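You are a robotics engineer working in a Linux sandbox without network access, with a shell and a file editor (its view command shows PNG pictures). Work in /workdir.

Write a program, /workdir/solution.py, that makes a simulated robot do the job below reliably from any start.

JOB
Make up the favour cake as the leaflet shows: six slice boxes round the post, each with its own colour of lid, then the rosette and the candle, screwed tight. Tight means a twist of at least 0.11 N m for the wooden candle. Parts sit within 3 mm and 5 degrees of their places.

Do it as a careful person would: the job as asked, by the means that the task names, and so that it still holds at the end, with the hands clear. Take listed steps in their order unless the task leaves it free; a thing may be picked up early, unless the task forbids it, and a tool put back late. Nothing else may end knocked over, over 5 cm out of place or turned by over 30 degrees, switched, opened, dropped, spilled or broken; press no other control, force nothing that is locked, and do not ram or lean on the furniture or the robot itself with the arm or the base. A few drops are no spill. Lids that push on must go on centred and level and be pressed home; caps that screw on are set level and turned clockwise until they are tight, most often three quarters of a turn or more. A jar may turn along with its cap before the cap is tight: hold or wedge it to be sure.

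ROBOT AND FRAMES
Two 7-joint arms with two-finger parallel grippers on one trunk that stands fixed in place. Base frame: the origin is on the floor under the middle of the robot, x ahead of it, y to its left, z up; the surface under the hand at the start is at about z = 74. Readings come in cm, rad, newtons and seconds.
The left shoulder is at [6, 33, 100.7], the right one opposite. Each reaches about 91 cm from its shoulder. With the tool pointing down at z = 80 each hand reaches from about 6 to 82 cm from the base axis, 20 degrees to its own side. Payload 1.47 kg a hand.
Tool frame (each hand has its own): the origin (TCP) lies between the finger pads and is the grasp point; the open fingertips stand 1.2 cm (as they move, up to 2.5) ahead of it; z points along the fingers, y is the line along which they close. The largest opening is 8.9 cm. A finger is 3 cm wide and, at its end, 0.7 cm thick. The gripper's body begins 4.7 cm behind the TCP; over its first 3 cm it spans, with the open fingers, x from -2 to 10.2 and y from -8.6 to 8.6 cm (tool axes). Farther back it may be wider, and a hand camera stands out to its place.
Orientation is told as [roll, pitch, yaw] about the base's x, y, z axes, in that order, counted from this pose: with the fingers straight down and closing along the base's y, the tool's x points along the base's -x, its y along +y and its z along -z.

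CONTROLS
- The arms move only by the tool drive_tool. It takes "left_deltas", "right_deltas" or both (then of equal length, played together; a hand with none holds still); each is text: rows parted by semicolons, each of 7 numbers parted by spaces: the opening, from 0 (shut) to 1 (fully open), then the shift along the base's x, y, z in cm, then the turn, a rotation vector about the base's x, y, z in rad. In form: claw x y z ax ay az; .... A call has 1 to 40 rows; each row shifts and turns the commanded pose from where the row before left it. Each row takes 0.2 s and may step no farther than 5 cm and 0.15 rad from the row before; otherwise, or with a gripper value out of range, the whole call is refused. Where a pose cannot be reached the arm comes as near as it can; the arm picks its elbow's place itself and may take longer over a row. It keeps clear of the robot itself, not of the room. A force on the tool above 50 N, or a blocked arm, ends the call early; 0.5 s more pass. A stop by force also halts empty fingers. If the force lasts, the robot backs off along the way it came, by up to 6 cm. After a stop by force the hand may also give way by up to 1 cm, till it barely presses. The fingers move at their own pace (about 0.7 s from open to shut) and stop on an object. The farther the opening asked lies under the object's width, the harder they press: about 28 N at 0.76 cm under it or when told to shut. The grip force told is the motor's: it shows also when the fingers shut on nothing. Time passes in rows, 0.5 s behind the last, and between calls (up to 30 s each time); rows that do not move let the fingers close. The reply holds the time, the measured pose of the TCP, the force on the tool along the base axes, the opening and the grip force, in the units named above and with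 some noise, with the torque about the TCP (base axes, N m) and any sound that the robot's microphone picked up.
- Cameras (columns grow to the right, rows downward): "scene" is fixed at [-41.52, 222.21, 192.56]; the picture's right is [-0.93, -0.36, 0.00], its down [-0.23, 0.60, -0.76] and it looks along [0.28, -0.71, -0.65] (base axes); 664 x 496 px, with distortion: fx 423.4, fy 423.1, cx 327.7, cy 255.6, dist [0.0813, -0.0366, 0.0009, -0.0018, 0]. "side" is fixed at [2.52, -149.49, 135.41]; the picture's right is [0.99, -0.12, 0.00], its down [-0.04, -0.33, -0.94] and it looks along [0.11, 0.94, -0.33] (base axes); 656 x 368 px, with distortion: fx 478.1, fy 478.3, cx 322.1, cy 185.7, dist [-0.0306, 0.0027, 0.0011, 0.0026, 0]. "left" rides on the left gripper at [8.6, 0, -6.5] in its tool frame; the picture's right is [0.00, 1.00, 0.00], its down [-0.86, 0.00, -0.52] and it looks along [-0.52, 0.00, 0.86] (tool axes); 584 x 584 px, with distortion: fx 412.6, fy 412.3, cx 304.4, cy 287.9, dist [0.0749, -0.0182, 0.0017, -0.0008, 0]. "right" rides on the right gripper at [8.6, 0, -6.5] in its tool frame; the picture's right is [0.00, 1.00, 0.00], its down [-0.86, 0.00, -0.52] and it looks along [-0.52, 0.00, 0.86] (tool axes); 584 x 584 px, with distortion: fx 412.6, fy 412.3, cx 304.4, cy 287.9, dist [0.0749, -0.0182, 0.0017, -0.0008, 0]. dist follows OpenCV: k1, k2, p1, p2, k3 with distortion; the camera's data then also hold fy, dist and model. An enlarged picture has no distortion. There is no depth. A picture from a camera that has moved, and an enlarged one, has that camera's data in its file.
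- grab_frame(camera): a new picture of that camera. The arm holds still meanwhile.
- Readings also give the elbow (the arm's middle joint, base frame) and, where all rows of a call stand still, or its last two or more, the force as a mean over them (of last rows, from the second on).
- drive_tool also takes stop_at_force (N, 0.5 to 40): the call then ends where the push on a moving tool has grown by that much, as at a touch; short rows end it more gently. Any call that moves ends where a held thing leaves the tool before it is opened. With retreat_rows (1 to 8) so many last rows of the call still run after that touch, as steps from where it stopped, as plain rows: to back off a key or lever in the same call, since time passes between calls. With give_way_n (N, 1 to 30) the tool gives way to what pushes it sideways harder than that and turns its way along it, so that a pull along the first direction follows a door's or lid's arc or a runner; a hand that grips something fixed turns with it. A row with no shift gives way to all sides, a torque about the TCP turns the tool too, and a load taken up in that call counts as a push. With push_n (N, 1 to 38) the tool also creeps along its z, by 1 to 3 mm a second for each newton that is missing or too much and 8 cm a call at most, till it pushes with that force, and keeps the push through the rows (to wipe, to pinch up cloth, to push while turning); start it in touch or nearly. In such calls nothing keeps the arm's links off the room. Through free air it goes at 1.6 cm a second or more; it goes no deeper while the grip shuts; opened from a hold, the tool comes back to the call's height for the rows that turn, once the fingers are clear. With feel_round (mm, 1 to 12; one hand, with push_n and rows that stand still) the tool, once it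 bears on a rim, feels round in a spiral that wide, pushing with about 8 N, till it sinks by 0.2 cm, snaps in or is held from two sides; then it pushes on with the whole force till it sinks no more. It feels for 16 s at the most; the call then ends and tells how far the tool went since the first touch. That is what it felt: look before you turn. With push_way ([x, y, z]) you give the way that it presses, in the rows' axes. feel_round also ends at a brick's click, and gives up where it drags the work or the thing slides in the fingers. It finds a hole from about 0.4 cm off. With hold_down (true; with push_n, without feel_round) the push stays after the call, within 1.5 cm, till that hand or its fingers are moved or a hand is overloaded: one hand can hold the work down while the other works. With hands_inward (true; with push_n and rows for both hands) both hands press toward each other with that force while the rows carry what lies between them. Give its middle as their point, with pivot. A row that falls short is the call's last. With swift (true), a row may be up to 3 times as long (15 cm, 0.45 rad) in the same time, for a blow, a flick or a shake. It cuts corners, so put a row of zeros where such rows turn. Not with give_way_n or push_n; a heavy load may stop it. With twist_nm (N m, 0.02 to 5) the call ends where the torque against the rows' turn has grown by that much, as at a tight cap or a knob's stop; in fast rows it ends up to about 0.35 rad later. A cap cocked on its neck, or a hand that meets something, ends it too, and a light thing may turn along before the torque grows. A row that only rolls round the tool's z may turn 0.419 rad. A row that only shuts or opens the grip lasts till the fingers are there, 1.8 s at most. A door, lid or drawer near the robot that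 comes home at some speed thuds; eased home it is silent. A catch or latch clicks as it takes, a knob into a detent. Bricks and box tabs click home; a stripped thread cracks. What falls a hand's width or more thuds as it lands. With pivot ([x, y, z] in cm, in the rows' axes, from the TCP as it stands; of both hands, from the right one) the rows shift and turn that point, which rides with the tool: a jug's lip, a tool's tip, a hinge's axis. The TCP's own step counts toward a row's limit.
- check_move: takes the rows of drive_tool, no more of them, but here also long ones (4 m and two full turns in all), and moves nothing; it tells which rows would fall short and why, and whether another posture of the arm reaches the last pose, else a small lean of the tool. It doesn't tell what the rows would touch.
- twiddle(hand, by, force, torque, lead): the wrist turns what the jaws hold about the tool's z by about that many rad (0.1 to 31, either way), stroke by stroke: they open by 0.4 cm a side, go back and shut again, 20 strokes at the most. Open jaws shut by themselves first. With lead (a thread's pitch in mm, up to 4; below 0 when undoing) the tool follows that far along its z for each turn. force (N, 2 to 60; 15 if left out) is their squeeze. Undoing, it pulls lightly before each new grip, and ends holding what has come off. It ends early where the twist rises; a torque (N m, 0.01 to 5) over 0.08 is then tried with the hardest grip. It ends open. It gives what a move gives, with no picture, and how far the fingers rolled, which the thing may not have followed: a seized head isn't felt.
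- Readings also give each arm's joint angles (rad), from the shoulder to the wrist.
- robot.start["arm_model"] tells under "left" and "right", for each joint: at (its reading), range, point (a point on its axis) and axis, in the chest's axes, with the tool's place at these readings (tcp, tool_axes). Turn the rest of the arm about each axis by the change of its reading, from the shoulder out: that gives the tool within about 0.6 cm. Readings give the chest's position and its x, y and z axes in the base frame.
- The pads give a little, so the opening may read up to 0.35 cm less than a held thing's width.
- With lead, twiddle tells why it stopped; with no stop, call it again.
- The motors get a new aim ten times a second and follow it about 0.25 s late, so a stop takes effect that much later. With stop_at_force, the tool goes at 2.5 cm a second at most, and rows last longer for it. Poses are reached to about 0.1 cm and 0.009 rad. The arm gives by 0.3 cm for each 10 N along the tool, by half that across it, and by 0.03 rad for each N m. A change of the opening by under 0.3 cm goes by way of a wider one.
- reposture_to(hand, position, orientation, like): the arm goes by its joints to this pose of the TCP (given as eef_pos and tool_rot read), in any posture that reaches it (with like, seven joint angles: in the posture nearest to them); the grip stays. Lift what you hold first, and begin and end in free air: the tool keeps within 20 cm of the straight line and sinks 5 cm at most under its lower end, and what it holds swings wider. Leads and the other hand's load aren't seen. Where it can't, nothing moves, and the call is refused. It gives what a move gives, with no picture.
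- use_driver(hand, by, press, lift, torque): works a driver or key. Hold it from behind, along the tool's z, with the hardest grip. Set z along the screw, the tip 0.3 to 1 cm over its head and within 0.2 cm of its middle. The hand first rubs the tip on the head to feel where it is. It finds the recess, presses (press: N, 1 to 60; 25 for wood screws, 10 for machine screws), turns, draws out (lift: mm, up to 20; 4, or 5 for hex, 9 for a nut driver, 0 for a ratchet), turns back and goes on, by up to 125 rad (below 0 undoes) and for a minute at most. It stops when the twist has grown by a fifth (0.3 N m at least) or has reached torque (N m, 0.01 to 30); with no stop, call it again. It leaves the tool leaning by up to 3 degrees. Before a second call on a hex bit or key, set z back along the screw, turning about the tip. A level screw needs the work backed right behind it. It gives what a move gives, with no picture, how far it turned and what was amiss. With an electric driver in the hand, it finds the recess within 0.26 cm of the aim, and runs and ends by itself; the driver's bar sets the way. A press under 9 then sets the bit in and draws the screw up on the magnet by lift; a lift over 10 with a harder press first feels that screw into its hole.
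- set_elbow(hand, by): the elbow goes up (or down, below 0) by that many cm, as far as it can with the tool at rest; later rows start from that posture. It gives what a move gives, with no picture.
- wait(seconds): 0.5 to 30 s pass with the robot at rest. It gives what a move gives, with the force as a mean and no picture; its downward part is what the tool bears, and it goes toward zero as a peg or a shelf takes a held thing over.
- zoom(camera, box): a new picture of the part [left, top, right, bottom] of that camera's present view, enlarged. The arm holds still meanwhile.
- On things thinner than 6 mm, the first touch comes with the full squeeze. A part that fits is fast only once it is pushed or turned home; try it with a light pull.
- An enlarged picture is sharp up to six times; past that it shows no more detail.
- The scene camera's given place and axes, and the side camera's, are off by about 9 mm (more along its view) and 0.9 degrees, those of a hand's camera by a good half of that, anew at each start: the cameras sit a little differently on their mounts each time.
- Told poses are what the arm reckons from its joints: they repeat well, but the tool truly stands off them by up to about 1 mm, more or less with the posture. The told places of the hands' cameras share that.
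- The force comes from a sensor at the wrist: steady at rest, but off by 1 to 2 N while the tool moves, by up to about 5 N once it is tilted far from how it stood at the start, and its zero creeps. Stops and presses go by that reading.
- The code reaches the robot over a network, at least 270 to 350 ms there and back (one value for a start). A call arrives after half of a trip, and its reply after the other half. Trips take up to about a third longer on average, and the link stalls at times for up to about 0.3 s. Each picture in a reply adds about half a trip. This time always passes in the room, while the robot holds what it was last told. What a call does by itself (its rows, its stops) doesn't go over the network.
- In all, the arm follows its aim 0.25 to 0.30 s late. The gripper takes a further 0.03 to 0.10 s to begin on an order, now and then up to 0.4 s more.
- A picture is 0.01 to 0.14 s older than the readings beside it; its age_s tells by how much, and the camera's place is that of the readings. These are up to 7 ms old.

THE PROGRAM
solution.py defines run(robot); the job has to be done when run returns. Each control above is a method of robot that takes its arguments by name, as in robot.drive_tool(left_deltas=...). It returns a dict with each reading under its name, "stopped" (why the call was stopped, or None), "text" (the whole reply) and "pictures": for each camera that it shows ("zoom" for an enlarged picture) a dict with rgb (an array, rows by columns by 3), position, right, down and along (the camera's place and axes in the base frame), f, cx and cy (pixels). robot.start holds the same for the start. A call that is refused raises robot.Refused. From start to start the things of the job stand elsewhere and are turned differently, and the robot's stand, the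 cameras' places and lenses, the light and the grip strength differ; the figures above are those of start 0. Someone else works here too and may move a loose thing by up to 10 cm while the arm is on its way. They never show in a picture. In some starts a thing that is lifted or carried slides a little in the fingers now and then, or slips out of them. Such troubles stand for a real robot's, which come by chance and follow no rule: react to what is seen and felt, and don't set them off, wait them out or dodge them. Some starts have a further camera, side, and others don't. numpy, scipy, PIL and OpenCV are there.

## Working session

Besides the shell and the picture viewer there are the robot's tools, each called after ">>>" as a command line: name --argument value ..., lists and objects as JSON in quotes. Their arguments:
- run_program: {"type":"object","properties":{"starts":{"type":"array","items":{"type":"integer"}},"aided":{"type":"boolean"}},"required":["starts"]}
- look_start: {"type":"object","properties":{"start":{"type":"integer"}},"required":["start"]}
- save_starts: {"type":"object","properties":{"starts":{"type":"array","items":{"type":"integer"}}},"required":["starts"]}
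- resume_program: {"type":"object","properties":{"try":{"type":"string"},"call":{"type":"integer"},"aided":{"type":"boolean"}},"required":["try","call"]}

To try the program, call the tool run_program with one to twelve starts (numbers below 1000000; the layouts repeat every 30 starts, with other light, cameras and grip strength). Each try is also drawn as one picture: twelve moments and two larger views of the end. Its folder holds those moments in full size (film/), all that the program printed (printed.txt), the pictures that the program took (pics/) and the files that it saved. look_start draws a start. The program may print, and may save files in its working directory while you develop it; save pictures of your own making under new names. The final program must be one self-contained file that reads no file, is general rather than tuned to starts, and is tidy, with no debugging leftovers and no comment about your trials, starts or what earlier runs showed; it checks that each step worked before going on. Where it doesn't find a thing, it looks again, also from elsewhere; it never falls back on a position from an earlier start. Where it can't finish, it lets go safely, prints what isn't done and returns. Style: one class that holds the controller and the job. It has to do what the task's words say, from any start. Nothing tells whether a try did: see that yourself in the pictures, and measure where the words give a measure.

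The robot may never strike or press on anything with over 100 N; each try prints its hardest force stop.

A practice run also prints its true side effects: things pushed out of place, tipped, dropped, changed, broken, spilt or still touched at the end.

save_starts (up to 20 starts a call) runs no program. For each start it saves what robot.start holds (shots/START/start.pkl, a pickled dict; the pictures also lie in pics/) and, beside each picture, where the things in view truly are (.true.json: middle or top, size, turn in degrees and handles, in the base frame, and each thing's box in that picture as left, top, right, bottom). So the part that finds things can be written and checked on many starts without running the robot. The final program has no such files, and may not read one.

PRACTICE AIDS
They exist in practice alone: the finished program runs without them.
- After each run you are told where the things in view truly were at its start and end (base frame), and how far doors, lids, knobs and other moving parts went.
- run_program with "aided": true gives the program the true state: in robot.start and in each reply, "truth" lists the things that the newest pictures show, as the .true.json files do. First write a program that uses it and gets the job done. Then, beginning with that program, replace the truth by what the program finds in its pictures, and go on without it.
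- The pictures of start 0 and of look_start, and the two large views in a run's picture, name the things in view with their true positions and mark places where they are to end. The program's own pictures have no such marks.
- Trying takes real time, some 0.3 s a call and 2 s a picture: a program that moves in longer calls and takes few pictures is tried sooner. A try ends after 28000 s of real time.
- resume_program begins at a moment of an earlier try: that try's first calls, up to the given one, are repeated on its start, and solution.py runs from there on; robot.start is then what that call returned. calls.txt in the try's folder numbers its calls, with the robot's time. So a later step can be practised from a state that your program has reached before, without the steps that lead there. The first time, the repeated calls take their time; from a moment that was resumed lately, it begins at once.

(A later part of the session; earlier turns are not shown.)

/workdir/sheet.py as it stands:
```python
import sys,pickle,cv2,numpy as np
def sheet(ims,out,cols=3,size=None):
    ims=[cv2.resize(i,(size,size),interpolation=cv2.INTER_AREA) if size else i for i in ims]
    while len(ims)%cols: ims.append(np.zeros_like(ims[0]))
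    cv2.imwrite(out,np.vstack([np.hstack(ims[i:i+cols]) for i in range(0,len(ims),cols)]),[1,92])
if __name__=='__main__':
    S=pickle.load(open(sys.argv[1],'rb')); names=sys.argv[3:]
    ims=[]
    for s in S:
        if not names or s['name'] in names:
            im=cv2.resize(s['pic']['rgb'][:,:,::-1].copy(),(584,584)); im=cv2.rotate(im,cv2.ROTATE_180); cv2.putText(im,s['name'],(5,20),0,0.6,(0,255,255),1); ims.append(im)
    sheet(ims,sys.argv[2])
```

```bash
cd /workdir && cat dev/src/e_motion.py
```

```text
    # ---------------------------------------------------------------- moving

    def reading(self, name):
        return self.state[f"{self.hand}_{name}"]

    def width(self):
        return self.reading("grip_width")

    def tool(self):
        rotation = Rotation.from_euler("xyz", self.reading("tool_rot")).as_matrix()
        return frame(self.reading("eef_pos"), rotation=rotation @ TOOL_DOWN)

    @staticmethod
    def bearing(hand, place):
        return np.arctan2(*(place - SHOULDER[hand])[1::-1])

    def coordinates(self, hand, pose, roll=0.0):
        """A pose as place, lean and yaw, with the yaw counted the way that the wrist can turn."""
        rotation = pose[:3, :3] @ TOOL_DOWN
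        lean = unit(np.array([-rotation[1, 2], rotation[0, 2], 0])) * tilt(rotation)
        usual = self.bearing(hand, pose[:3, 3]) + SIDE[hand] * (np.pi + roll - 0.25)
        return np.r_[pose[:3, 3], lean[:2], usual + wrap(heading(turn(-lean) @ rotation) - usual)]

    def slack(self, hand, pose):
        """How far a pose is within the arm's reach and the wrist's range; below zero if outside."""
        wrist = apply(pose, (0, 0, -24.7)) - SHOULDER[hand]
        along = wrist @ pose[:3, 2]
        reach = 64 - np.hypot(along, np.sqrt(wrist @ wrist - along ** 2) - 7.6)
        yaw = SIDE[hand] * (self.coordinates(hand, pose)[5] - self.bearing(hand, pose[:3, 3]))
        return min(reach, 10 * (yaw - 0.3), 10 * (2 * np.pi - 0.8 - yaw), SIDE[hand] * pose[1, 3] + 28)

    def poses_along(self, path, step, swing=0.14):
        """The poses from the tool's present one through those of a path, in even steps."""
        marks = [self.coordinates(self.hand, self.tool(), self.reading("joint angles")[6])]
        for pose in path:
            start, end = marks[-1], self.coordinates(self.hand, pose)
            way = end - start
            count = int(max(norm(way[:3]) / step, (norm(way[3:5]) + abs(way[5])) / swing) + 0.98)
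            marks += list(np.linspace(start, end, count + 1)[1:])
        marks = np.array(marks)
        poses = np.tile(np.eye(4), (len(marks), 1, 1))
        poses[:, :3, 3] = marks[:, :3]
        poses[:, :3, :3] = (turn(np.c_[marks[:, 3:5], np.zeros(len(marks))])
                            @ turn(marks[:, 5:] * [0, 0, 1]) @ TOOL_DOWN)
        return poses

    def drive(self, rows, **options):
        """Send rows to the working hand; tell why they were stopped, if they were."""
        claw = self.opening[self.hand] / FULL_OPENING
        for first in range(0, len(rows), 40):
            text = "; ".join(" ".join(f"{value:.5f}" for value in (claw, *row))
                             for row in rows[first:first + 40])
            self.state = self.robot.drive_tool(**{f"{self.hand}_deltas": text}, **options)
            if self.held:
                self.held.pose = self.tool() @ inv(self.grasp)
            if self.state["stopped"]:
                break
        return self.state["stopped"]

    def move(self, *path, step=4.0, **options):
        """Move along a path; tell whether the tool got to its end."""
        for _ in range(1 if options else 3):
            poses = self.poses_along(path, step)
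            turns = Rotation.from_matrix(poses[1:, :3, :3] @ poses[:-1, :3, :3].transpose(0, 2, 1)
                                         ).as_rotvec() if len(poses) > 1 else np.zeros((0, 3))
            if self.drive([*np.c_[np.diff(poses[:, :3, 3], axis=0), turns], np.zeros(6)], **options):
                return False
            miss, path = twist_of(inv(path[-1]) @ self.tool()), path[-1:]
            if norm(miss[:3]) < 0.13 and norm(miss[3:]) < 0.012 or norm(miss[:3]) > 3:
                break
        return norm(miss[:3]) < 0.3 and norm(miss[3:]) < 0.03

    def creep(self, *path, force=4.0, step=0.5):
        """Move slowly and stop at a touch; tell whether the tool got to the end untouched."""
        return self.move(*path, step=step, stop_at_force=force)

    def grip(self, opening):
        self.opening[self.hand] = opening
        self.drive([np.zeros(6)] * 2)

    def clearance(self, points, parts):
        """The least gap from the points to the parts, the table and what else stands on it."""
        x, y = np.clip((points[:, :2] - MAP_CORNER) // MAP_CELL, 0, np.array(MAP_SHAPE) - 1).astype(int).T
        above = points[:, 2] - self.table
        least = np.where(self.heights[x, y] > 0, above - self.heights[x, y], 3 * above).min()
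        for part in parts:
            near = ((points - middle(part)) ** 2).sum(1) < (part.mesh.radius + 3) ** 2
            if near.any():
                least = min(least, distance(part, points[near]).min())
        return least

    def travel(self, goal):
        """Go to a pose by the lowest way that is clear, nearer to the robot if need be."""
        start, parts = self.tool(), self.known(self.held)
        points = np.r_[hand_points(round(self.width(), 1)),
                       hand_points(round(self.opening[self.hand] or self.width(), 1))]
        if self.held:
            points = np.r_[points, apply(inv(self.grasp), self.held.mesh.points)]
        best = (-np.inf, None)
        for rise, back in sorted(product(range(0, 30), (0, 10, 20)), key=lambda way: way[0] + 0.7 * way[1]):
            level = min(start[2, 3], goal[2, 3]) + rise
            first, last = (raised(pose, max(0, level - pose[2, 3])) for pose in (start, goal))
            inner = [frame((-np.clip(pose[0, 3] - 40, 0, back), 0, 0)) @ pose for pose in (first, last)]
            path = [first, *inner, last]
            poses = self.poses_along(path, 1.5, 0.12)
            poses = poses[np.argmax(poses[:, 2, 3] > first[2, 3] - 0.05):]
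            swept = points @ poses[:, :3, :3].transpose(0, 2, 1) + poses[:, None, :3, 3]
            gap = self.clearance(swept.reshape(-1, 3), parts)
            if gap > best[0] + 0.05 and min(self.slack(self.hand, pose) for pose in (first, last)) > min(
                    -1, self.slack(self.hand, start) - 1):
                best = (gap, path)
                if gap > 1.5:
                    break
        return best[0] > 0.3 and self.move(*best[1], goal, step=3.0 if self.held else 4.5)

    def wound_up(self, limit):
        """Whether the upper arm has rolled so far that the shoulder may run out of range."""
        return abs(self.reading("joint angles")[2]) > limit

    def rest(self):
        """Take the working hand out of the way, with its arm in an easy posture."""
        self.opening[self.hand] = FULL_OPENING
        place = np.array(REST) * [1, SIDE[self.hand], 1]
        bearing = self.bearing(self.hand, place)
        arrived = self.travel(frame(place, rotation=pointing(bearing + np.pi, 0)))
        if not arrived:
            self.withdraw()
        if (self.wound_up(0.6) or not arrived) and self.tool()[2, 3] > self.table + 18:
            self.state = self.robot.reposture_to(
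                hand=self.hand, position=place.tolist(), orientation=[0, 0, wrap(bearing + np.pi)],
                like=[-SIDE[self.hand] * bearing, 0, 0, 2.1, 0, 1.2, 0])

    def take_over(self, hand):
        """Make this the working hand, with the other one out of its way."""
        if hand != self.hand or self.wound_up(1.0):
            self.rest()
            self.hand = hand

    # ---------------------------------------------------------------- planning

    @staticmethod
    @lru_cache(None)
    def grasps(kind):
        """The ways to hold a part, as poses of the tool in its frame, the plainest first."""
        found = []
        for lean in np.radians([0, 10, -10, 20, -20, 30, -30, 40, -40, 48, -48]):
            slant = abs(np.sin(lean))
            if kind == "box":
                aside = -1.2 * np.sin(lean)
                sites = [((SLICE_MIDDLE + 2.345 * np.cos(wall), 2.345 * np.sin(wall), 2 + 0.9 * slant),
                          wall + side * np.pi / 2, 0.5 * bool(wall))
                         for wall in around(3) for side in (1, -1)]
            else:
                aside = 0 if kind == "candle" else -np.clip(2.5 * lean, -0.9, 0.9)
                x, z = {"lid": (1, 1.75), "rosette": (0, 0.5), "candle": (0, 1.8)}[kind]
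                sites = [((x, 0, z + (1.55 - abs(aside)) * slant), yaw, 0) for yaw in around(24)]
            for place, yaw, cost in sites:
                rotation = pointing(yaw, lean)
                pose = frame(place - rotation @ [aside, 0, fingertip(HELD_WIDTH[kind])], rotation=rotation)
                found.append(Record(pose=pose, lean=abs(lean), cost=cost + 10 * abs(lean)))
        return sorted(found, key=lambda grasp: grasp.cost)

    def margin(self, hand, part, pose):
        """How safely a hand can come to a pose and leave it again; below zero if it cannot."""
        slack = min(self.slack(hand, pose), self.slack(hand, raised(pose, 7)))
        if slack < 0:
            return slack
        points = hand_points(OPEN_WIDTH[part.kind])
        swept = np.concatenate([apply(pose, points - [0, 0, back]) for back in (0, 0.7, 3, 6)])
        return min(slack / 3 + 0.1, self.clearance(swept, self.known(part)) - 0.3, 1.2)

    def misgiving(self, hand, pose):
        """The cost of sending a hand to a pose like one at which it has failed before."""
        return sum(3 * np.exp(-0.3 * ((pose - failed) ** 2).sum())
                   for other, failed in self.failed if other == hand)

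    def plan(self, part, goals, most_lean):
        """The best hand, grasp and goal to take a part to one of the goals, or None."""
        best = None
        for grasp, hand in product(self.grasps(part.kind), HANDS):
            start = part.pose @ grasp.pose
            cost = (grasp.cost + 0.01 * norm(start[:3, 3] - SHOULDER[hand]) + 0.2 * (hand != self.hand)
                    + self.misgiving(hand, start))
            if grasp.lean > most_lean or best and cost > best.cost:
                continue
            first = self.margin(hand, part, start)
            for number, goal in enumerate(goals if first >= 0 else []):
                end = goal @ grasp.pose
                swing = abs(self.coordinates(hand, end)[5] - self.coordinates(hand, start)[5])
                total = (cost + 0.15 * swing + 0.03 * norm(end[:3, 3] - start[:3, 3]) + 1.2 - first
                         + self.misgiving(hand, end))
                if best and total > best.cost:
                    continue
                way_in = goal @ frame(WAY_IN[part.kind][0]) @ grasp.pose
                last = min(self.margin(hand, part, end), self.slack(hand, way_in))
                if last >= 0 and (not best or total + 1.2 - last < best.cost):
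                    best = Record(hand=hand, grasp=grasp.pose, goal=number, cost=total + 1.2 - last)
        return best

    def free_spots(self, part, near):
        """Open places on the cloth where a part could stand, those near a point first."""
        room = cv2.distanceTransform((self.heights == 0).astype(np.uint8), cv2.DIST_L2, 5) * MAP_CELL
        spots = []
        for x, y in product(range(32, 68, 3), range(-48, 49, 3)):
            spot = np.array([x, y, self.table])
            gap = min([room[tuple(((spot[:2] - MAP_CORNER) // MAP_CELL).astype(int))]] + [
                norm(spot - middle(other)) - other.mesh.radius for other in self.known(part)])
            if gap > part.mesh.radius + 1:
                spots.append((norm(spot - near) - 2 * min(gap - part.mesh.radius, 4), x, y))
        return [np.array([x, y, self.table]) for _, x, y in sorted(spots)]

    def plan_stopover(self, part, goals, most_lean):
        """A plan that sets a part down where it can be grasped afresh for one of the goals."""
        start = part.pose
        spots = self.free_spots(part, start[:3, 3])[:6] + self.free_spots(part, COMMON_GROUND)[:30]
        for spot, yaw in product(spots, (0, 0.8, -0.8, 1.9, -1.9)):
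            part.pose = stopover = frame(spot, heading(start) + yaw)
            onward = self.plan(part, goals, min(most_lean, 0.2))
            part.pose = start
            plan = onward and self.plan(part, [stopover], np.pi)
            if plan:
                return plan, stopover
        return None, None
```

```bash
cd /workdir && cat dev/src/f_job.py; cat dev/src/z_debug.py
```

```text
    # ---------------------------------------------------------------- handling

    def holding(self):
        return abs(self.width() - HELD_WIDTH[self.held.kind]) < 0.3

    def withdraw(self, way=HOVER):
        """Draw the hand back along its fingers."""
        self.move(self.tool() @ frame((0, 0, -way)), step=2.0)

    def release(self):
        """Open the fingers and draw them back; the part that they held is loose again."""
        part, self.held = self.held, None
        self.loose.append(part)
        self.grip(OPEN_WIDTH[part.kind])
        self.withdraw()
        return part

    def measure_held(self, view):
        """Measure how the held part sits in the fingers; tell whether it was seen there."""
        part = self.held
        if not self.holding():
            return False
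        pads = self.tool() @ frame((0, 0, fingertip(self.width()) - 0.7))
        spin = {"box": 0.015, "lid": 0.03, "rosette": 0.1, "candle": 0.001}[part.kind]
        fit = self.refit(view, part, pads, (0.05, 0.05, 0.05, 0.008, 0.01, spin),
                         (0.15, 0.06, 0.4, 0.01, 0.08, 2 * spin), (0.5, 0.1, 0.8, 0.03, 0.3, 5 * spin))
        if fit.score < GOOD_FIT:
            return False
        part.pose = fit.motion @ part.pose
        self.grasp = inv(part.pose) @ self.tool()
        return True

    def pick(self, part, plan):
        """Take a part up as planned; tell whether it is in the hand."""
        self.take_over(plan.hand)
        self.opening[self.hand] = OPEN_WIDTH[part.kind]
        planned = part.pose @ plan.grasp
        if not self.travel(planned @ frame((0, 0, -HOVER))):
            self.failed.append((self.hand, planned))
            return False
        view, others = self.look(), self.known(part)
        fit = self.fit_loose(view, part, others, 0.3, 0.06)
        if fit.score < GOOD_FIT:
            self.forget(part)
            self.review(view)
            return False
        part.pose, colour = fit.motion @ part.pose, part.colour
        part.colour = self.colour_of(view, part, others) or colour
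        self.review(view)
        pose = part.pose @ plan.grasp
        if part.colour != colour or norm(pose - planned) > 1.5 or self.margin(self.hand, part, pose) < -0.15:
            return False
        if self.move(pose @ frame((0, 0, -5)), step=2.0) and self.creep(pose):
            self.grip(0)
            self.forget(part)
            self.held, self.grasp = part, plan.grasp
            if self.holding() and self.move(raised(pose, 2.5), step=1.0) and self.measure_held(self.look()):
                return True
            self.creep(pose)
            self.release()
        else:
            self.failed.append((self.hand, planned))
            self.withdraw()
        self.forget(part)
        self.review(self.look())
        return False

    def put_down(self, goal):
        """Stand the held part on the table."""
        if self.travel(raised(goal, 2.5) @ self.grasp) and self.measure_held(self.look()):
            self.creep(raised(goal, -0.3) @ self.grasp, force=3.0, step=0.3)
            self.release().pose = goal
            return True
        return False

    def get_rid(self):
        """End a carry that went wrong: set the part down if it is still held, else look for it."""
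        part = self.held
        if self.width() > 0.3:
            self.move(raised(self.tool(), 3), step=1.0)
            for spot in self.free_spots(part, part.pose[:3, 3]):
                goals = [frame(spot, heading(part.pose) + yaw) for yaw in (0, 0.8, -0.8)]
                goals = [goal for goal in goals if self.margin(self.hand, part, goal @ self.grasp) > 0.2]
                if goals and self.travel(raised(goals[0], 3) @ self.grasp):
                    self.creep(raised(goals[0], -1) @ self.grasp, force=3.0, step=0.3)
                    break
                if self.width() < 0.3:
                    break
        self.forget(self.release())
        self.search(middle(part))

    def find_cake_again(self):
        """Look for the cake from higher up, with the part in the hand."""
        for _ in range(2):
            if self.move(raised(self.tool(), 8), step=2.0) and self.locate_cake(self.look()):
                return True
        return False

    def off_seat(self, part, seat):
        """How far a part is from a place on the cake: across, in height and in angle."""
        miss = inv(self.cake[0].pose @ seat) @ part.pose
        angle = norm(twist_of(miss)[3:]) if part.colour else tilt(miss)
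        return norm(miss[:2, 3]), miss[2, 3], angle

    def line_up(self, seat, offset, first):
        """Bring the held part to a place near its seat, correcting by sight."""
        part = self.held
        for _ in range(4):
            if not part.colour and not first:
                seat[:3, :3] = turn([0, 0, heading(part.pose) - heading(self.cake[0].pose)])
            goal = self.cake[0].pose @ seat @ frame(offset) @ self.grasp
            if self.margin(self.hand, part, self.cake[0].pose @ seat @ self.grasp) < -0.3:
                return False
            if not (self.travel(goal) if first else self.creep(goal)):
                return False
            view = self.look()
            if not self.measure_held(view):
                return False
            if not self.locate_cake(view):
                if not self.find_cake_again():
                    return False
                return None
            across, height, angle = self.off_seat(part, seat @ frame(offset))
            if across < (0.6 if first else 0.07) and abs(height) < 0.3 and angle < (0.1 if first else 0.02):
                break
            if not first and across > 1:
                return None
        return True

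    def insert(self, seat):
        """Take the held part to its seat and press it home; tell whether it is there."""
        part = self.held
        far, near = WAY_IN[part.kind]
        for _ in range(4):
            lined_up = self.line_up(seat, far, True) and self.line_up(seat, near, False)
            if lined_up is False:
                return False
            if lined_up:
                home = self.cake[0].pose @ seat @ self.grasp
                self.creep(raised(home, min(near[2], 1.1)) if part.colour else raised(home, near[2]),
                           raised(home, -0.2), force=3.5, step=0.25)
                if part.kind == "lid" or self.tool()[2, 3] > home[2, 3] + 0.2:
                    self.creep(raised(home, -0.4), force=8.0, step=0.2)
                view = self.look()
                if not self.measure_held(view):
                    return False
                if self.locate_cake(view):
                    across, height, angle = self.off_seat(part, seat)
                    if across < 0.22 and -0.4 < height < 0.2 and angle < 0.06:
                        return True
                self.move(raised(self.tool(), near[2]), step=0.5)
        return False

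    def seated(self, view, part, seat):
        """Measure a part that should be in a seat on the cake; tell whether it is."""
        part.pose = self.cake[0].pose @ seat
        fit = self.refit(view, part, part.pose, (0.1, 0.1, 0.04, 0.005, 0.005, 0.025),
                         (0.15, 0.15, 0.25, 0.04, 0.04, 0.04), (0.5, 0.5, 0.6, 0.15, 0.15, 0.15))
        part.pose = fit.motion @ part.pose
        across, height, angle = self.off_seat(part, seat)
        return fit.score > GOOD_FIT and across < 0.25 and -0.4 < height < 0.22 and angle < 0.07

    def settle(self, step, part, seat):
        """Check that a part that was let go sits in its seat, and book it there."""
        for again in (False, True):
            pose = self.viewpoint(middle(part), 0, 22) if again else None
            if pose is not None:
                self.travel(pose)
            view = self.look()
            if self.locate_cake(view) and self.seated(view, part, seat):
                placed = inv(self.cake[0].pose) @ part.pose
                part.seat = frame((*placed[:2, 3], seat[2, 3]), heading(placed))
                self.forget(part)
                self.cake.append(part)
                step.part = part
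                return True
        return False

    # ---------------------------------------------------------------- the job

    def seats(self, step):
        """The poses on the board in which the part of a step may sit."""
        if step.kind == "box":
            return [frame(yaw=step.pocket * np.pi / 3) @ frame(SEAT["box"])]
        if step.kind == "lid":
            box = next(other for other in self.steps if other.pocket == step.pocket).part
            return [box.seat @ frame(SEAT["lid"])]
        return [frame(SEAT[step.kind], yaw) for yaw in around(8)]

    def suitable(self, step):
        return [part for part in self.loose if (part.kind, part.colour) == (step.kind, step.colour)]

    def attempt(self, step):
        """Make one try at a step of the leaflet."""
        if not self.suitable(step):
            self.search_all(lambda: self.suitable(step))
        seats = self.seats(step)
        goals = [self.cake[0].pose @ seat for seat in seats]
        most_lean = 0.01 if step.kind == "candle" else 0.36
        plans = [(self.plan(part, goals, most_lean), part) for part in self.suitable(step)]
        plan, part = min((pair for pair in plans if pair[0]), key=lambda pair: pair[0].cost, default=(None, None))
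        stopover = None
        for other in [] if plan else self.suitable(step):
            (plan, stopover), part = self.plan_stopover(other, goals, most_lean), other
            if plan:
                break
        if not plan:
            raise RuntimeError(f"no {name_of(step)} can be seen in reach")
        if not self.pick(part, plan):
            if self.missing():
                self.search(middle(part))
        elif not (self.insert(seats[plan.goal]) if stopover is None else self.put_down(stopover)):
            if self.holding():
                self.failed.append((self.hand, (goals[plan.goal] if stopover is None else stopover) @ plan.grasp))
            self.get_rid()
        elif stopover is None:
            self.release()
            if not self.settle(step, part, seats[plan.goal]):
                self.forget(part)
                self.search(middle(part))

    def take_candle(self, candle):
        """Close the fingers on the candle where it stands on the cake; tell whether they hold it."""
        above = next(grasp.pose for grasp in self.grasps("candle"))
        ways = [(hand, candle.pose @ frame(yaw=yaw) @ above) for hand in HANDS for yaw in around(12)]
        hand, pose = max(ways, key=lambda way: (way[0] == self.hand) + min(
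            5, *(self.slack(way[0], way[1] @ frame((0, 0, -back), yaw))
                 for back, yaw in ((HOVER, 0), (0, -1.2), (0, 1.2)))))
        self.take_over(hand)
        self.opening[hand], grasp = OPEN_WIDTH["candle"], inv(candle.pose) @ pose
        if not (self.travel(raised(pose, HOVER)) and self.locate_cake(self.look())):
            self.search(middle(candle))
            return False
        if norm(candle.pose @ grasp - pose) > 1:
            return False
        pose = candle.pose @ grasp
        if self.move(raised(pose, 6.5), step=2.0) and self.creep(pose):
            self.grip(0)
            return abs(self.width() - HELD_WIDTH["candle"]) < 0.3
        return False

    def run_down(self):
        """Turn the candle lightly till it resists."""
        for _ in range(8):
            self.state = self.robot.twiddle(hand=self.hand, by=12, force=15, torque=0.07,
                                            lead=THREAD_PITCH_MM)
            if self.state["stopped"]:
                return True
        return False

    def tighten(self, grasp):
        """Tighten the candle while pressing the cake to the table, so that it cannot turn along."""
        for twist in TIGHT_NM + np.array([0.04, 0.04, 0.025, 0.015]):
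            self.grip(OPEN_WIDTH["candle"])
            self.move(frame((*grasp[:2, 3], self.tool()[2, 3]), rotation=grasp[:3, :3]), step=0.5)
            self.grip(0)
            if abs(self.width() - HELD_WIDTH["candle"]) > 0.3:
                return False
            self.drive([np.zeros(6)] * 4, push_n=10)
            stop = self.drive([[0, 0, 0, 0, 0, -0.03]] * 40, push_n=10, twist_nm=float(twist))
            if stop and "torque" in stop:
                return True
        return False

    def screw_candle(self):
        candle = self.steps[-1].part
        seat = frame((0, 0, SCREWED_DOWN), heading(candle.seat))
        for _ in range(TRIES):
            if self.take_candle(candle):
                grasp = self.tool()
                self.tight = self.run_down() and self.tighten(grasp)
            self.grip(OPEN_WIDTH["candle"])
            self.move(raised(self.tool(), max(0, self.table + 21 - self.tool()[2, 3])), step=2.0)
            view = self.look()
            self.locate_cake(view)
            self.tight = self.seated(view, candle, seat) and self.tight
            candle.seat = frame((0, 0, np.clip(candle.pose[2, 3] - self.table, SCREWED_DOWN, SEAT["candle"][2])))
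            if self.tight:
                return

    def run(self):
        try:
            self.get_to_know_the_table()
            for step in self.steps:
                while step.part is None:
                    step.tries += 1
                    if step.tries > TRIES:
                        raise RuntimeError(f"the {name_of(step)} would not go on")
                    self.attempt(step)
            self.screw_candle()
            self.rest()
        except (RuntimeError, self.robot.Refused) as trouble:
            print(f"Stopped: {trouble}.")
        for step in self.steps:
            if step.part is None:
                print(f"Not done: the {name_of(step)}.")


def name_of(step):
    return f"{step.colour} {step.kind}" if step.colour else step.kind


def run(robot):
    CakeMaker(robot).run()


import pickle, time, traceback, os, copy, zlib, base64
_LOG=open('log.txt','w',buffering=1)
def dprint(*a): print(*a,file=_LOG)
class Dbg(CakeMaker):
    def __init__(s, robot):
        super().__init__(robot); s.log=[]; s.snaps=[]; s.tr=None; s.cpu=time.process_time()
    def say(s,*a): dprint('%6.1f c%-3d'%(s.state['time_s'],s.robot.n),*a)
    def truth(s):
        t=s.robot.last.get('truth')
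        if t is None: return None
        t=t['things'] if isinstance(t,dict) else t
        return t
    def cmp(s,part):
        t=s.tr
        if not t: return ''
        c=[x for x in t if x['name'].split()[-1]==part.kind]
        if not c: return 'notruth'
        m=middle(part); x=min(c,key=lambda x:norm(np.array(x['centre'])-m))
        per={'board':60,'rosette':1e-3,'candle':1e-3}.get(part.kind,360)
        return '[%s err %s yaw %.1f tilt %.1f/%s]'%(x['name'][:5],(m-x['centre']).round(2),(np.degrees(heading(part.pose))-x['yaw']+per/2)%per-per/2,np.degrees(tilt(part.pose)),x['tilt'])
    def look(s):
        v=super().look(); s.tr=s.truth() or s.tr
        pic=dict(s.robot.last['pictures'][s.hand]); pic['rgb']=cv2.imencode('.png',pic['rgb'])[1]
        cp=lambda P:[dict(kind=p.kind,colour=p.colour,pose=p.pose.copy(),seat=p.seat) for p in P]
        s.log.append(dict(name=traceback.extract_stack()[-2].name,n=s.robot.n,hand=s.hand,pic=pic,tool=s.tool(),width=s.width(),truth=s.truth(),cam=s.camera_error[s.hand].copy(),cake=cp(s.cake),loose=cp(s.loose),held=cp([s.held] if s.held else []),gain=s.colour_gain[s.hand],table=s.table))
        v.id=len(s.log)-1; s.say('look #%d'%v.id,s.log[-1]['name'],s.hand); return v
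    def fit(s,view,group,others,axes,doubt):
        f=super().fit(view,group,others,axes,doubt); who=[x.name for x in traceback.extract_stack()[-6:-1]]
        if 'confirm' not in who: dprint('         fit %s%s sup %.2f suits %.2f seen %.2f d=%s'%(group[0].kind,'+%d'%(len(group)-1) if len(group)>1 else '',f.support,f.suits,f.seen,twist_of(inv(axes)@f.motion@axes).round(3).tolist()),s.cmp(shifted(group,f.motion)[0]))
        return f
    def discover(s,view,*a,**k):
        for g,f in super().discover(view,*a,**k):
            s.say('found in #%d'%view.id,g[0].kind,g[0].colour,g[0].pose[:3,3].round(1),'tilt %.0f sup %.2f suits %.2f seen %.2f'%(np.degrees(tilt(g[0].pose)),f.support,f.suits,f.seen),s.cmp(g[0])); yield g,f
    def drive(s,rows,**k):
        r=super().drive(rows,**k); snd=[l for l in s.state['text'].split('\n') if 'sound' in l.lower() or 'hear' in l.lower()]
        s.say('drive',s.hand[0],len(rows),k or '',s.reading('eef_pos'),'F',s.reading('force'),'Tz',s.reading('wrist_torque')[2],'yaw',s.reading('tool_rot')[2],'ff',s.reading('finger_force'),'w',s.width(),'q',np.round(s.reading('joint angles'),1)[[0,1,2,6]].tolist(),('STOP '+r[:110]) if r else '',snd or '',*[l[-110:] for l in s.state['text'].split('\n') if 'out of reach' in l]); return r
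    def move(s,*path,**k):
        r=super().move(*path,**k)
        if not r: s.say('MISS',(s.tool()[:3,3]-path[-1][:3,3]).round(2),'%.3f'%norm(twist_of(inv(path[-1])@s.tool())[3:]))
        return r
    def snap(s,name):
        d={k:v for k,v in vars(s).items() if k not in('robot','state','log','tr','cpu','snaps')}
        d=copy.deepcopy(d,{id(part_mesh(k)):k for k in SHAPES})
        s.snaps.append((s.robot.n,name,zlib.compress(pickle.dumps(d)))); s.say('SNAP',len(s.snaps)-1,name)
    def attempt(s,step): s.snap(name_of(step)); return super().attempt(step)
    def screw_candle(s): s.snap('screw'); return super().screw_candle()
    def get_to_know_the_table(s):
        if not RESUME: return super().get_to_know_the_table()
        n,d=RESUME; d=pickle.loads(zlib.decompress(base64.b64decode(d))); vars(s).update(d); s.robot.n=n
        for p in s.known(): p.mesh=part_mesh(p.kind)
        for st in s.steps: st.tries=max(0,st.tries-1)
        s.state=s.robot.wait(seconds=0.5)
RESUME=None
def _wrap(name,fmt):
    inner=getattr(Dbg,name)
    def f(s,*a,**k):
        t=time.process_time(); r=inner(s,*a,**k); s.say(name.upper(),fmt(s,r,*a),'cpu %.1f'%(time.process_time()-t)); return r
    setattr(Dbg,name,f)
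_wrap('solve_camera',lambda s,r,sh:'%d misfit %.1f %s %s'%(len(sh),r,twist_of(s.camera_error[s.hand]).round(3).tolist(),s.cmp(s.cake[0])))
_wrap('pick',lambda s,r,p,pl:'%s %s %s lean %.0f cost %.1f -> %s'%(p.colour,p.kind,pl.hand,np.degrees(np.pi-tilt(pl.grasp)),pl.cost,r))
for _n in('insert','put_down','get_rid','search','search_all','find_cake_again','screw_candle','take_candle','run_down','tighten'): _wrap(_n,lambda s,r,*a:'-> %s missing %s'%(r,s.missing()))
_wrap('get_to_know_the_table',lambda s,r:'missing %s n=%d'%(s.missing(),len(s.loose)))
_wrap('plan_stopover',lambda s,r,*a:'%s'%(r[1][:3,3] if r[0] else None))
_wrap('settle',lambda s,r,st,p,seat:'%s %s off %s %s'%(name_of(st),r,np.round(s.off_seat(p,seat),3),s.cmp(p)))
def _off(s,part,seat):
    r=CakeMaker.off_seat(s,part,seat); dprint('         off',np.round(r,3)); return r
Dbg.off_seat=_off
class Count:
    def __init__(s,r): s.r=r; s.n=0; s.start=r.start; s.Refused=r.Refused
    def __getattr__(s,name):
        def f(**k):
            s.n+=1; s.last=getattr(s.r,name)(**k)
            if name=='twiddle': dprint('%6.1f c%-3d'%(s.last['time_s'],s.n),'TWIDDLE',k,s.last[k['hand']+'_eef_pos'],s.last[k['hand']+'_tool_rot'],repr(s.last['stopped']),s.last['text'].split('\n')[-4:])
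            if name=='reposture_to': dprint('%6.1f c%-3d'%(s.last['time_s'],s.n),'REPOSTURE',k['hand'],s.last[k['hand']+'_joint angles'],s.last['stopped'])
            return s.last
        return f
def run(robot):
    j=Dbg(Count(robot))
    try: j.run()
    except Exception: traceback.print_exc(file=__import__('sys').stdout)
    finally:
        pickle.dump(dict(log=j.log,snaps=j.snaps,heights=j.heights,free=j.free),open('log.pkl','wb')); print(j.state['time_s'],'END cpu %.0f'%(time.process_time()-j.cpu),[st.tries for st in j.steps],[int(st.part is not None) for st in j.steps],j.tight)
```

```bash
cd /workdir && ls runs/017_start17 runs/017_start17/film | head -60; grep -n "c18[0-9] \|c19[0-9] \|c20[0-9] " runs/017_start17/log.txt | cut -c1-260 | head -70; cat dev/showfit.py dev/off.py dev/resume.sh dev/build.sh
```

```text
runs/017_start17:
calls.txt
film
film.png
log.pkl
log.txt
pics
printed.txt
solution.py

runs/017_start17/film:
00_0s.png
01_30s.png
02_61s.png
03_84s.png
04_132s.png
05_167s.png
06_214s.png
07_274s.png
08_349s.png
09_413s.png
10_517s.png
11_617s.png
415: 386.9 c180 drive r 26  [63.73, -9.45, 85.21] F [-0.3, 0.3, 0.1] Tz 0.02 yaw 1.595 ff 28.0 w 1.68 q [0.5, 0.6, -0.1, 1.9]  
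416: 388.2 c181 drive r 2  [63.72, -9.28, 85.24] F [0.1, 0.4, 0.0] Tz 0.01 yaw 1.588 ff 28.2 w 1.68 q [0.5, 0.6, -0.1, 1.9]  
417: 388.2 c182 look #64 line_up right
423: 390.9 c183 drive r 4  [63.77, -9.23, 86.06] F [-0.1, -0.1, 0.3] Tz 0.01 yaw 1.548 ff 23.2 w 0.0 q [0.5, 0.6, -0.1, 1.9] STOP stopped in row 4 (right hand): the held thing left the tool; the commanded pose is now the measured one 
424: 390.9 c183 MISS [ 0.01 -0.01  0.35] 0.006
425: 390.9 c183 INSERT -> False missing [] cpu 0.6
426: 392.3 c184 drive r 2  [63.77, -9.25, 86.04] F [-0.1, -0.1, 0.2] Tz 0.0 yaw 1.548 ff 0.2 w 3.6 q [0.5, 0.6, -0.1, 1.9]  
427: 394.4 c185 drive r 6  [63.74, -9.27, 94.99] F [0.2, 0.4, -0.1] Tz 0.0 yaw 1.548 ff 0.0 w 3.6 q [0.5, 0.6, -0.1, 1.9]  
428: 398.3 c186 drive r 15  [62.06, -8.58, 102.17] F [0.1, 0.0, 0.5] Tz -0.01 yaw 3.14 ff 0.1 w 8.88 q [0.4, 0.2, 0.0, 0.5]  
429: 398.3 c187 look #65 overview right
431: 401.6 c188 drive r 4  [57.77, 1.44, 101.84] F [-0.3, -0.4, 0.2] Tz 0.0 yaw 3.142 ff 0.1 w 8.88 q [0.6, 0.4, 0.1, 0.7]  
432: 401.6 c189 look #66 overview right
434: 401.6 c189 found in #66 lid cream [ 63.5 -11.1  74. ] tilt 0 sup 0.56 suits 0.80 seen 0.62 [cream err [ 1.2  -2.42 -5.2 ] yaw 120.8 tilt 0.0/0]
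435: 401.6 c189 SEARCH -> None missing [] cpu 2.4
436: 401.6 c189 GET_RID -> None missing [] cpu 2.4
437: 401.6 c189 SNAP 8 cream lid
438: 407.8 c190 drive r 14  [48.48, 23.67, 87.26] F [0.1, 0.1, 0.7] Tz 0.01 yaw -1.578 ff 0.0 w 3.56 q [0.8, 1.1, 0.4, -0.5]  
439: 407.8 c191 look #67 pick right
443: 410.2 c192 drive r 3  [48.49, 23.84, 83.28] F [-0.2, -0.5, 0.5] Tz 0.01 yaw -1.56 ff 0.2 w 3.56 q [0.8, 1.1, 0.4, -0.5]  
444: 413.5 c193 drive r 12 {'stop_at_force': 4.0} [48.49, 23.88, 78.17] F [0.0, 0.1, 0.5] Tz 0.0 yaw -1.569 ff 0.1 w 3.56 q [0.8, 1.2, 0.4, -0.5]  
445: 414.9 c194 drive r 2  [48.49, 23.88, 78.17] F [-0.1, 0.1, 0.4] Tz 0.0 yaw -1.569 ff 28.3 w 1.68 q [0.8, 1.2, 0.4, -0.5]  
446: 416.6 c195 drive r 4  [48.46, 23.88, 80.77] F [0.0, 0.4, -0.1] Tz 0.0 yaw -1.569 ff 27.6 w 1.68 q [0.8, 1.1, 0.4, -0.5]  
447: 416.6 c196 look #68 pick right
449: 416.6 c196 PICK cream lid right lean 0 cost 4.0 -> True cpu 0.6
450: 424.1 c197 drive r 29  [63.68, -9.07, 85.48] F [-0.8, -0.8, 4.6] Tz 0.01 yaw 1.6 ff 28.2 w 1.68 q [0.5, 0.6, -0.2, 1.9]  
451: 425.5 c198 drive r 2  [63.76, -9.06, 85.45] F [-2.0, -1.3, 7.7] Tz 0.01 yaw 1.6 ff 27.7 w 1.68 q [0.5, 0.6, -0.2, 1.9]  
452: 426.8 c199 drive r 2  [63.8, -9.09, 85.39] F [-3.4, -2.7, 10.3] Tz 0.01 yaw 1.599 ff 28.4 w 1.68 q [0.5, 0.6, -0.2, 1.9]  
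453: 426.8 c200 look #69 line_up right
459: 429.2 c201 drive r 5 {'stop_at_force': 4.0} [63.63, -8.98, 84.98] F [-1.3, -0.3, 3.5] Tz 0.02 yaw 1.598 ff 27.5 w 1.68 q [0.5, 0.6, -0.2, 1.9] STOP stopped in row 3 (right hand): the force on the tool changed by as much as was asked; the commanded pose no
460: 429.2 c201 MISS [ 1.16 -0.53  0.86] 0.005
461: 429.2 c201 INSERT -> False missing [] cpu 0.7
462: 430.8 c202 drive r 4  [63.73, -9.08, 87.85] F [0.1, -0.1, -0.5] Tz 0.0 yaw 1.598 ff 27.4 w 1.68 q [0.5, 0.6, -0.2, 1.9]  
463: 432.1 c203 drive r 2  [63.62, -8.93, 87.94] F [0.1, 0.0, -0.1] Tz 0.0 yaw 1.599 ff 27.8 w 1.68 q [0.5, 0.6, -0.2, 1.9]  
464: 434.7 c204 drive r 8  [59.91, -24.71, 81.24] F [-0.1, 0.5, 0.0] Tz 0.0 yaw 1.601 ff 27.9 w 1.68 q [0.4, 0.5, -0.3, 1.6]  
465: 438.2 c205 drive r 15 {'stop_at_force': 3.0} [59.97, -24.53, 78.25] F [0.0, 0.0, -0.5] Tz 0.01 yaw 1.601 ff 28.5 w 1.68 q [0.4, 0.5, -0.2, 1.6] STOP stopped in row 13 (right hand): the force on the tool changed by as much as was asked; the commanded pose 
466: 438.2 c205 MISS [0.07 0.11 1.03] 0.004
467: 439.7 c206 drive r 2  [59.89, -24.59, 78.28] F [0.1, 0.0, -0.1] Tz 0.0 yaw 1.601 ff 0.2 w 3.56 q [0.4, 0.5, -0.2, 1.6]  
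468: 441.8 c207 drive r 6  [59.88, -24.59, 87.32] F [0.4, 0.1, 0.1] Tz 0.01 yaw 1.598 ff 0.1 w 3.56 q [0.4, 0.4, -0.3, 1.6]  
469: 445.5 c208 drive r 14  [59.76, -23.89, 101.99] F [0.7, 0.0, 0.2] Tz 0.0 yaw 3.14 ff 0.0 w 8.84 q [0.3, 0.0, -0.1, 0.2]  
470: 445.5 c209 look #70 overview right
472: 445.5 c209 found in #70 lid cream [ 59.  -23.9  74. ] tilt 0 sup 0.67 suits 0.81 seen 1.00 [cream err [-0.05  0.16  0.  ] yaw 0.2 tilt 0.0/0]
473: 445.5 c209 SEARCH -> None missing [] cpu 0.6
474: 445.5 c209 GET_RID -> None missing [] cpu 0.7
475: 445.5 c209 SNAP 9 cream lid
import sys; sys.path.insert(0,'/workdir/dev')
from off import *
# usage: showfit.py RUN what(cake|held|none) idx...
j,L=restore(sys.argv[1],0); top=[];bot=[]
for i in map(int,sys.argv[3:]):
    v,e=shot_view(j,L,i); g=j.cake if sys.argv[2]=='cake' else [j.held]
    im=np.clip(255*(np.clip(v.rgb[:,:,::-1],0,255)/255)**0.8,0,255).astype(np.uint8); top.append(im.copy())
    if sys.argv[2]=='none': continue
    if sys.argv[2]=='cake': f=j.fit_resting(v,g,j.known(*g),0.3,0.03); g=M.shifted(g,f.motion); print(i,f.support,f.suits,f.seen); oth=j.known(*j.cake)
    else: print(i,j.measure_held(v) if not setattr(j,'grasp',np.linalg.inv(j.held.pose)@j.tool()) else 0); oth=j.known(j.held)
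    ed=j.edges(v,g,oth,600); o,s=j.crossings(v,ed,5); w=(s*np.exp(-0.5*(o/1.2)**2)).max(1)
    for q,ww in zip(ed.pixels,w): cv2.circle(im,tuple(q.round().astype(int)),1,(0,int(255*ww),int(255*(1-ww))),-1)
    bot.append(im)
cv2.imwrite('/tmp/a.png',np.vstack([np.hstack(top)]+([np.hstack(bot)] if bot else [])))
import os,sys,pickle,time,numpy as np,cv2,types
sys.path.insert(0,'/workdir')
from sheet import sheet
def load(parts=None):
    import glob
    src=''.join(open(f).read() for f in sorted(glob.glob(os.environ.get('SRC','/workdir/dev/src')+'/[a-y]_*.py')))
    m=types.ModuleType('sol'); exec(compile(src,'/tmp/sol_all.py','exec'),m.__dict__); return m
M=load()
class Fake:
    start={}
    def grab_frame(s,camera): return {'pictures':{camera:s.shot['pic']}}
class Off(M.CakeMaker):
    def tool(s,hand=None): return s.robot.shot['tool']
    def width(s): return s.robot.shot['width']
    def view(s,shot): s.robot.shot=shot; s.hand=shot['hand']; return s.look()
def truth_parts(t):
    P=[]
    for x in t[:15]:
        n=x['name'].split(); k=n[-1]
        P.append(M.new_part(k,M.frame([*x['centre'][:2],x['foot_top_z'][0]],np.radians(x['yaw'])),n[0] if k in('box','lid') else None)); P[-1].tilt=x['tilt']
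    return P
def draw(j,v,groups,others=(),im=None,col=(0,255,0),z=1):
    if im is None: im=cv2.resize(np.clip(v.rgb[:,:,::-1],0,255).astype(np.uint8),None,fx=z,fy=z,interpolation=cv2.INTER_CUBIC)
    for g in groups:
        e=j.edges(v,g,list(others),1500)
        for p in e.pixels: 
            q=((p+.5)*z-.5).round().astype(int); im[q[1],q[0]]=col
    return im
import zlib
def restore(run,i):
    L=pickle.load(open('/workdir/runs/%s/log.pkl'%run,'rb')); n,name,d=L['snaps'][i]
    j=Off(Fake()); vars(j).update(pickle.loads(zlib.decompress(d)))
    for p in j.known(): p.mesh=M.part_mesh(p.kind)
    return j,L
def shot_view(j,L,i):
    e=dict(L['log'][i]); e['pic']=dict(e['pic']); e['pic']['rgb']=cv2.imdecode(e['pic']['rgb'],cv2.IMREAD_COLOR)
    j.camera_error[e['hand']]=e['cam']; j.colour_gain[e['hand']]=e['gain']
    mk=lambda P:[M.Record(**p,mesh=M.part_mesh(p['kind'])) for p in P]
    j.cake,j.loose=mk(e['cake']),mk(e['loose']); j.held=(mk(e['held'])+[None])[0]
    return j.view(e),e
#!/bin/sh
# usage: resume.sh RUNDIR SNAPINDEX
cd /workdir; sh dev/build.sh; python - "$1" "$2" <<'PY'
import sys,pickle,base64
n,name,d=pickle.load(open('runs/%s/log.pkl'%sys.argv[1],'rb'))['snaps'][int(sys.argv[2])]
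open('solution.py','a').write('\nRESUME=(%d,%r)\n'%(n,base64.b64encode(d).decode())); print('resume at call',n,name)
PY
#!/bin/sh
cd /workdir; if [ "$1" = final ]; then cat dev/src/[a-y]_*.py > solution.py; else cat dev/src/[a-z]_*.py > solution.py; fi; python -m py_compile solution.py && wc -l solution.py
```

```bash
cd /workdir && python dev/showfit.py 017_start17 none 64 65 66 && sed -n 405,424p runs/017_start17/log.txt | cut -c1-250
```

```text
         fit lid sup 0.75 suits 0.92 seen 1.00 d=[0.023, -0.012, -0.024, -0.0, 0.0, 0.001] [cream err [-0.01  0.03 -0.02] yaw 0.6 tilt 0.0/0]
         fit lid sup 0.56 suits 0.90 seen 1.00 d=[-0.016, -0.017, -0.026, 0.0, 0.0, -0.001] [cream err [-0.58  1.27 -0.05] yaw 120.6 tilt 0.0/0]
         fit lid sup 0.58 suits 0.88 seen 1.00 d=[-0.022, -0.018, -0.025, -0.0, 0.001, -0.002] [cream err [-1.39  0.17 -0.05] yaw -119.5 tilt 0.1/0]
 373.5 c175 drive r 4  [49.16, -34.13, 83.21] F [-0.1, 0.2, 0.2] Tz 0.01 yaw -1.684 ff 0.0 w 3.56 q [-0.1, 0.1, 0.1, -1.5]  
 376.6 c176 drive r 11 {'stop_at_force': 4.0} [49.18, -34.01, 78.26] F [-0.3, 0.1, 0.5] Tz 0.0 yaw -1.684 ff 0.1 w 3.56 q [-0.1, 0.2, 0.1, -1.5]  
 378.3 c177 drive r 2  [49.18, -34.01, 78.26] F [-0.4, 0.0, 0.6] Tz 0.0 yaw -1.684 ff 27.9 w 1.68 q [-0.1, 0.2, 0.1, -1.5]  
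 380.0 c178 drive r 4  [49.18, -34.03, 80.69] F [-0.4, -0.2, 0.1] Tz 0.0 yaw -1.684 ff 27.7 w 1.68 q [-0.1, 0.1, 0.1, -1.5]  
 380.0 c179 look #63 pick right
         fit lid sup 0.83 suits 0.84 seen 0.56 d=[-0.054, -0.027, -0.016, 0.001, 0.001, -0.001] [cream err [-0.05  0.12 -0.04] yaw 0.5 tilt 0.1/0]
 380.0 c179 PICK cream lid right lean 0 cost 2.7 -> True cpu 0.7
 386.9 c180 drive r 26  [63.73, -9.45, 85.21] F [-0.3, 0.3, 0.1] Tz 0.02 yaw 1.595 ff 28.0 w 1.68 q [0.5, 0.6, -0.1, 1.9]  
 388.2 c181 drive r 2  [63.72, -9.28, 85.24] F [0.1, 0.4, 0.0] Tz 0.01 yaw 1.588 ff 28.2 w 1.68 q [0.5, 0.6, -0.1, 1.9]  
 388.2 c182 look #64 line_up right
         fit lid sup 0.56 suits 0.81 seen 0.58 d=[0.033, 0.036, 0.024, -0.001, 0.002, -0.053] [cream err [ 0.01 -0.02  0.38] yaw 0.1 tilt 0.2/1]
         fit lid sup 0.76 suits 0.84 seen 0.61 d=[-0.118, 0.038, 0.476, -0.003, 0.01, -0.054] [cream err [ 0.01  0.12 -0.07] yaw 0.1 tilt 0.6/1]
         fit lid sup 0.76 suits 0.84 seen 0.61 d=[-0.123, 0.036, 0.481, -0.005, 0.01, -0.054] [cream err [ 0.01  0.12 -0.07] yaw 0.1 tilt 0.6/1]
         fit board+6 sup 0.73 suits 0.68 seen 0.51 d=[0.028, 0.194, -0.003, 0.0, -0.001, 0.007] [cake  err [0.   0.12 0.07] yaw 0.5 tilt 0.0/0]
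         off [ 0.168 -0.475  0.045]
 390.9 c183 drive r 4  [63.77, -9.23, 86.06] F [-0.1, -0.1, 0.3] Tz 0.01 yaw 1.548 ff 23.2 w 0.0 q [0.5, 0.6, -0.1, 1.9] STOP stopped in row 4 (right hand): the held thing left the tool; the commanded pose is now the measured one 
 390.9 c183 MISS [ 0.01 -0.01  0.35] 0.006
```

View /tmp/a.png

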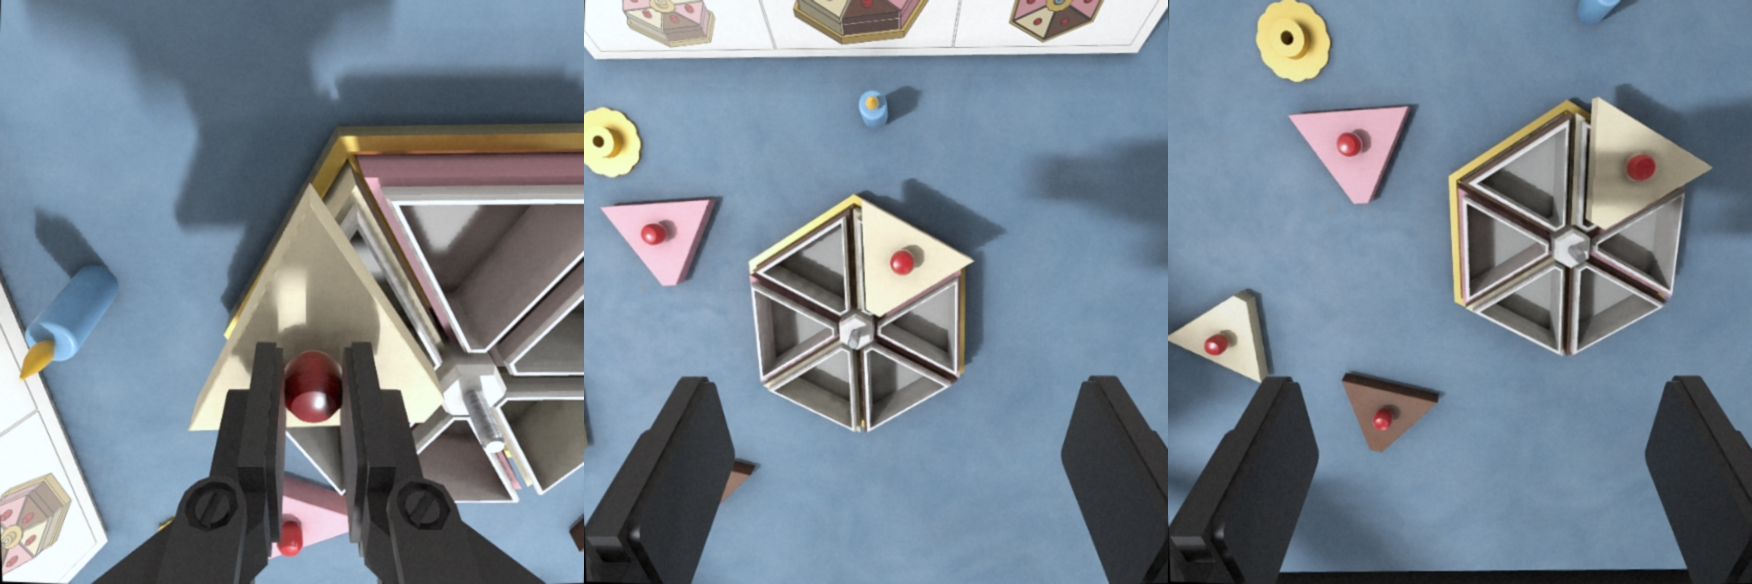

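```bash
cd /workdir && grep -l "left the tool" runs/01[3-7]*/log.txt; for f in runs/01[5-7]*/log.txt; do echo "== $f"; grep -n "left the tool\|-> False" $f | cut -c1-110 | head -8; awk '/look #/{w=$5} /fit (box|lid|rosette|candle) /{ if (w=="line_up"||w=="insert") {match($0,/d=\[[^]]*\]/); s=substr($0,RSTART+3,RLENGTH-4); n=split(s,a,", "); m=a[1]*a[1]+a[2]*a[2]+a[3]*a[3]; if (m>0.06 && $4>0.65) print "   slide", NR, $2, s}}' $f | awk '!seen[int($2/6)]++' | head -5; done
```

```text
runs/016_start6/log.txt
runs/017_start17/log.txt
== runs/016_start4/log.txt
   slide 431 box 0.015, -0.155, 0.364, 0.006, 0.009, -0.0
   slide 432 box -0.003, -0.166, 0.401, 0.012, 0.007, 0.001
== runs/016_start5/log.txt
182: 212.9 c92  INSERT -> False missing [] cpu 5.3
355: 353.0 c161 PICK cream box right lean 10 cost 5.7 -> False cpu 1.7
== runs/016_start6/log.txt
339: 339.4 c157 drive l 19  [53.33, 14.97, 85.94] F [-0.8, -2.2, -0.3] Tz -0.01 yaw 0.981 ff 22.8 w 0.0 q [0.9
341: 339.4 c157 INSERT -> False missing [] cpu 0.1
   slide 277 box -0.229, -0.142, 0.032, 0.005, -0.009, -0.001
== runs/016_start7/log.txt
== runs/017_start10/log.txt
   slide 765 candle -0.06, 0.082, 0.294, -0.001, 0.007, -0.0
== runs/017_start11/log.txt
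   slide 335 box -0.004, 0.118, 0.264, 0.004, -0.005, 0.002
   slide 336 box -0.001, 0.12, 0.261, 0.004, -0.006, 0.001
   slide 380 lid -0.24, -0.161, 0.299, -0.007, 0.0, -0.02
== runs/017_start13/log.txt
295: 267.1 c126 PICK cream box right lean 0 cost 3.6 -> False cpu 0.4
== runs/017_start14/log.txt
== runs/017_start15/log.txt
== runs/017_start16/log.txt
195: 203.0 c91  PICK pink box right lean 0 cost 2.0 -> False cpu 0.3
442: 371.9 c185 INSERT -> False missing [] cpu 5.7
== runs/017_start17/log.txt
105: 143.5 c59  PICK cream box right lean 0 cost 2.1 -> False cpu 1.2
423: 390.9 c183 drive r 4  [63.77, -9.23, 86.06] F [-0.1, -0.1, 0.3] Tz 0.01 yaw 1.548 ff 23.2 w 0.0 q [0.5, 0
425: 390.9 c183 INSERT -> False missing [] cpu 0.6
461: 429.2 c201 INSERT -> False missing [] cpu 0.7
511: 478.6 c225 INSERT -> False missing [] cpu 5.9
558: 522.5 c247 INSERT -> False missing [] cpu 2.9
595: 563.3 c266 INSERT -> False missing [] cpu 0.6
630: 600.7 c283 INSERT -> False missing [] cpu 0.5
   slide 319 box 0.213, -0.002, 0.991, -0.008, -0.004, -0.002
   slide 371 box 0.023, -0.05, 0.359, 0.0, -0.002, 0.0
   slide 372 box 0.02, -0.053, 0.362, 0.001, -0.002, 0.001
   slide 419 lid -0.118, 0.038, 0.476, -0.003, 0.01, -0.054
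   slide 420 lid -0.123, 0.036, 0.481, -0.005, 0.01, -0.054
== runs/017_start18/log.txt
246: 238.2 c111 PICK pink box right lean 0 cost 2.8 -> False cpu 1.0
== runs/017_start19/log.txt
105: 146.4 c58  PICK cream box right lean 0 cost 1.9 -> False cpu 0.7
112: 149.1 c60  PICK cream box right lean 0 cost 2.1 -> False cpu 0.3
== runs/017_start20/log.txt
== runs/017_start8/log.txt
== runs/017_start9/log.txt
465: 408.4 c202 PICK pink lid right lean 0 cost 2.6 -> False cpu 0.9
```

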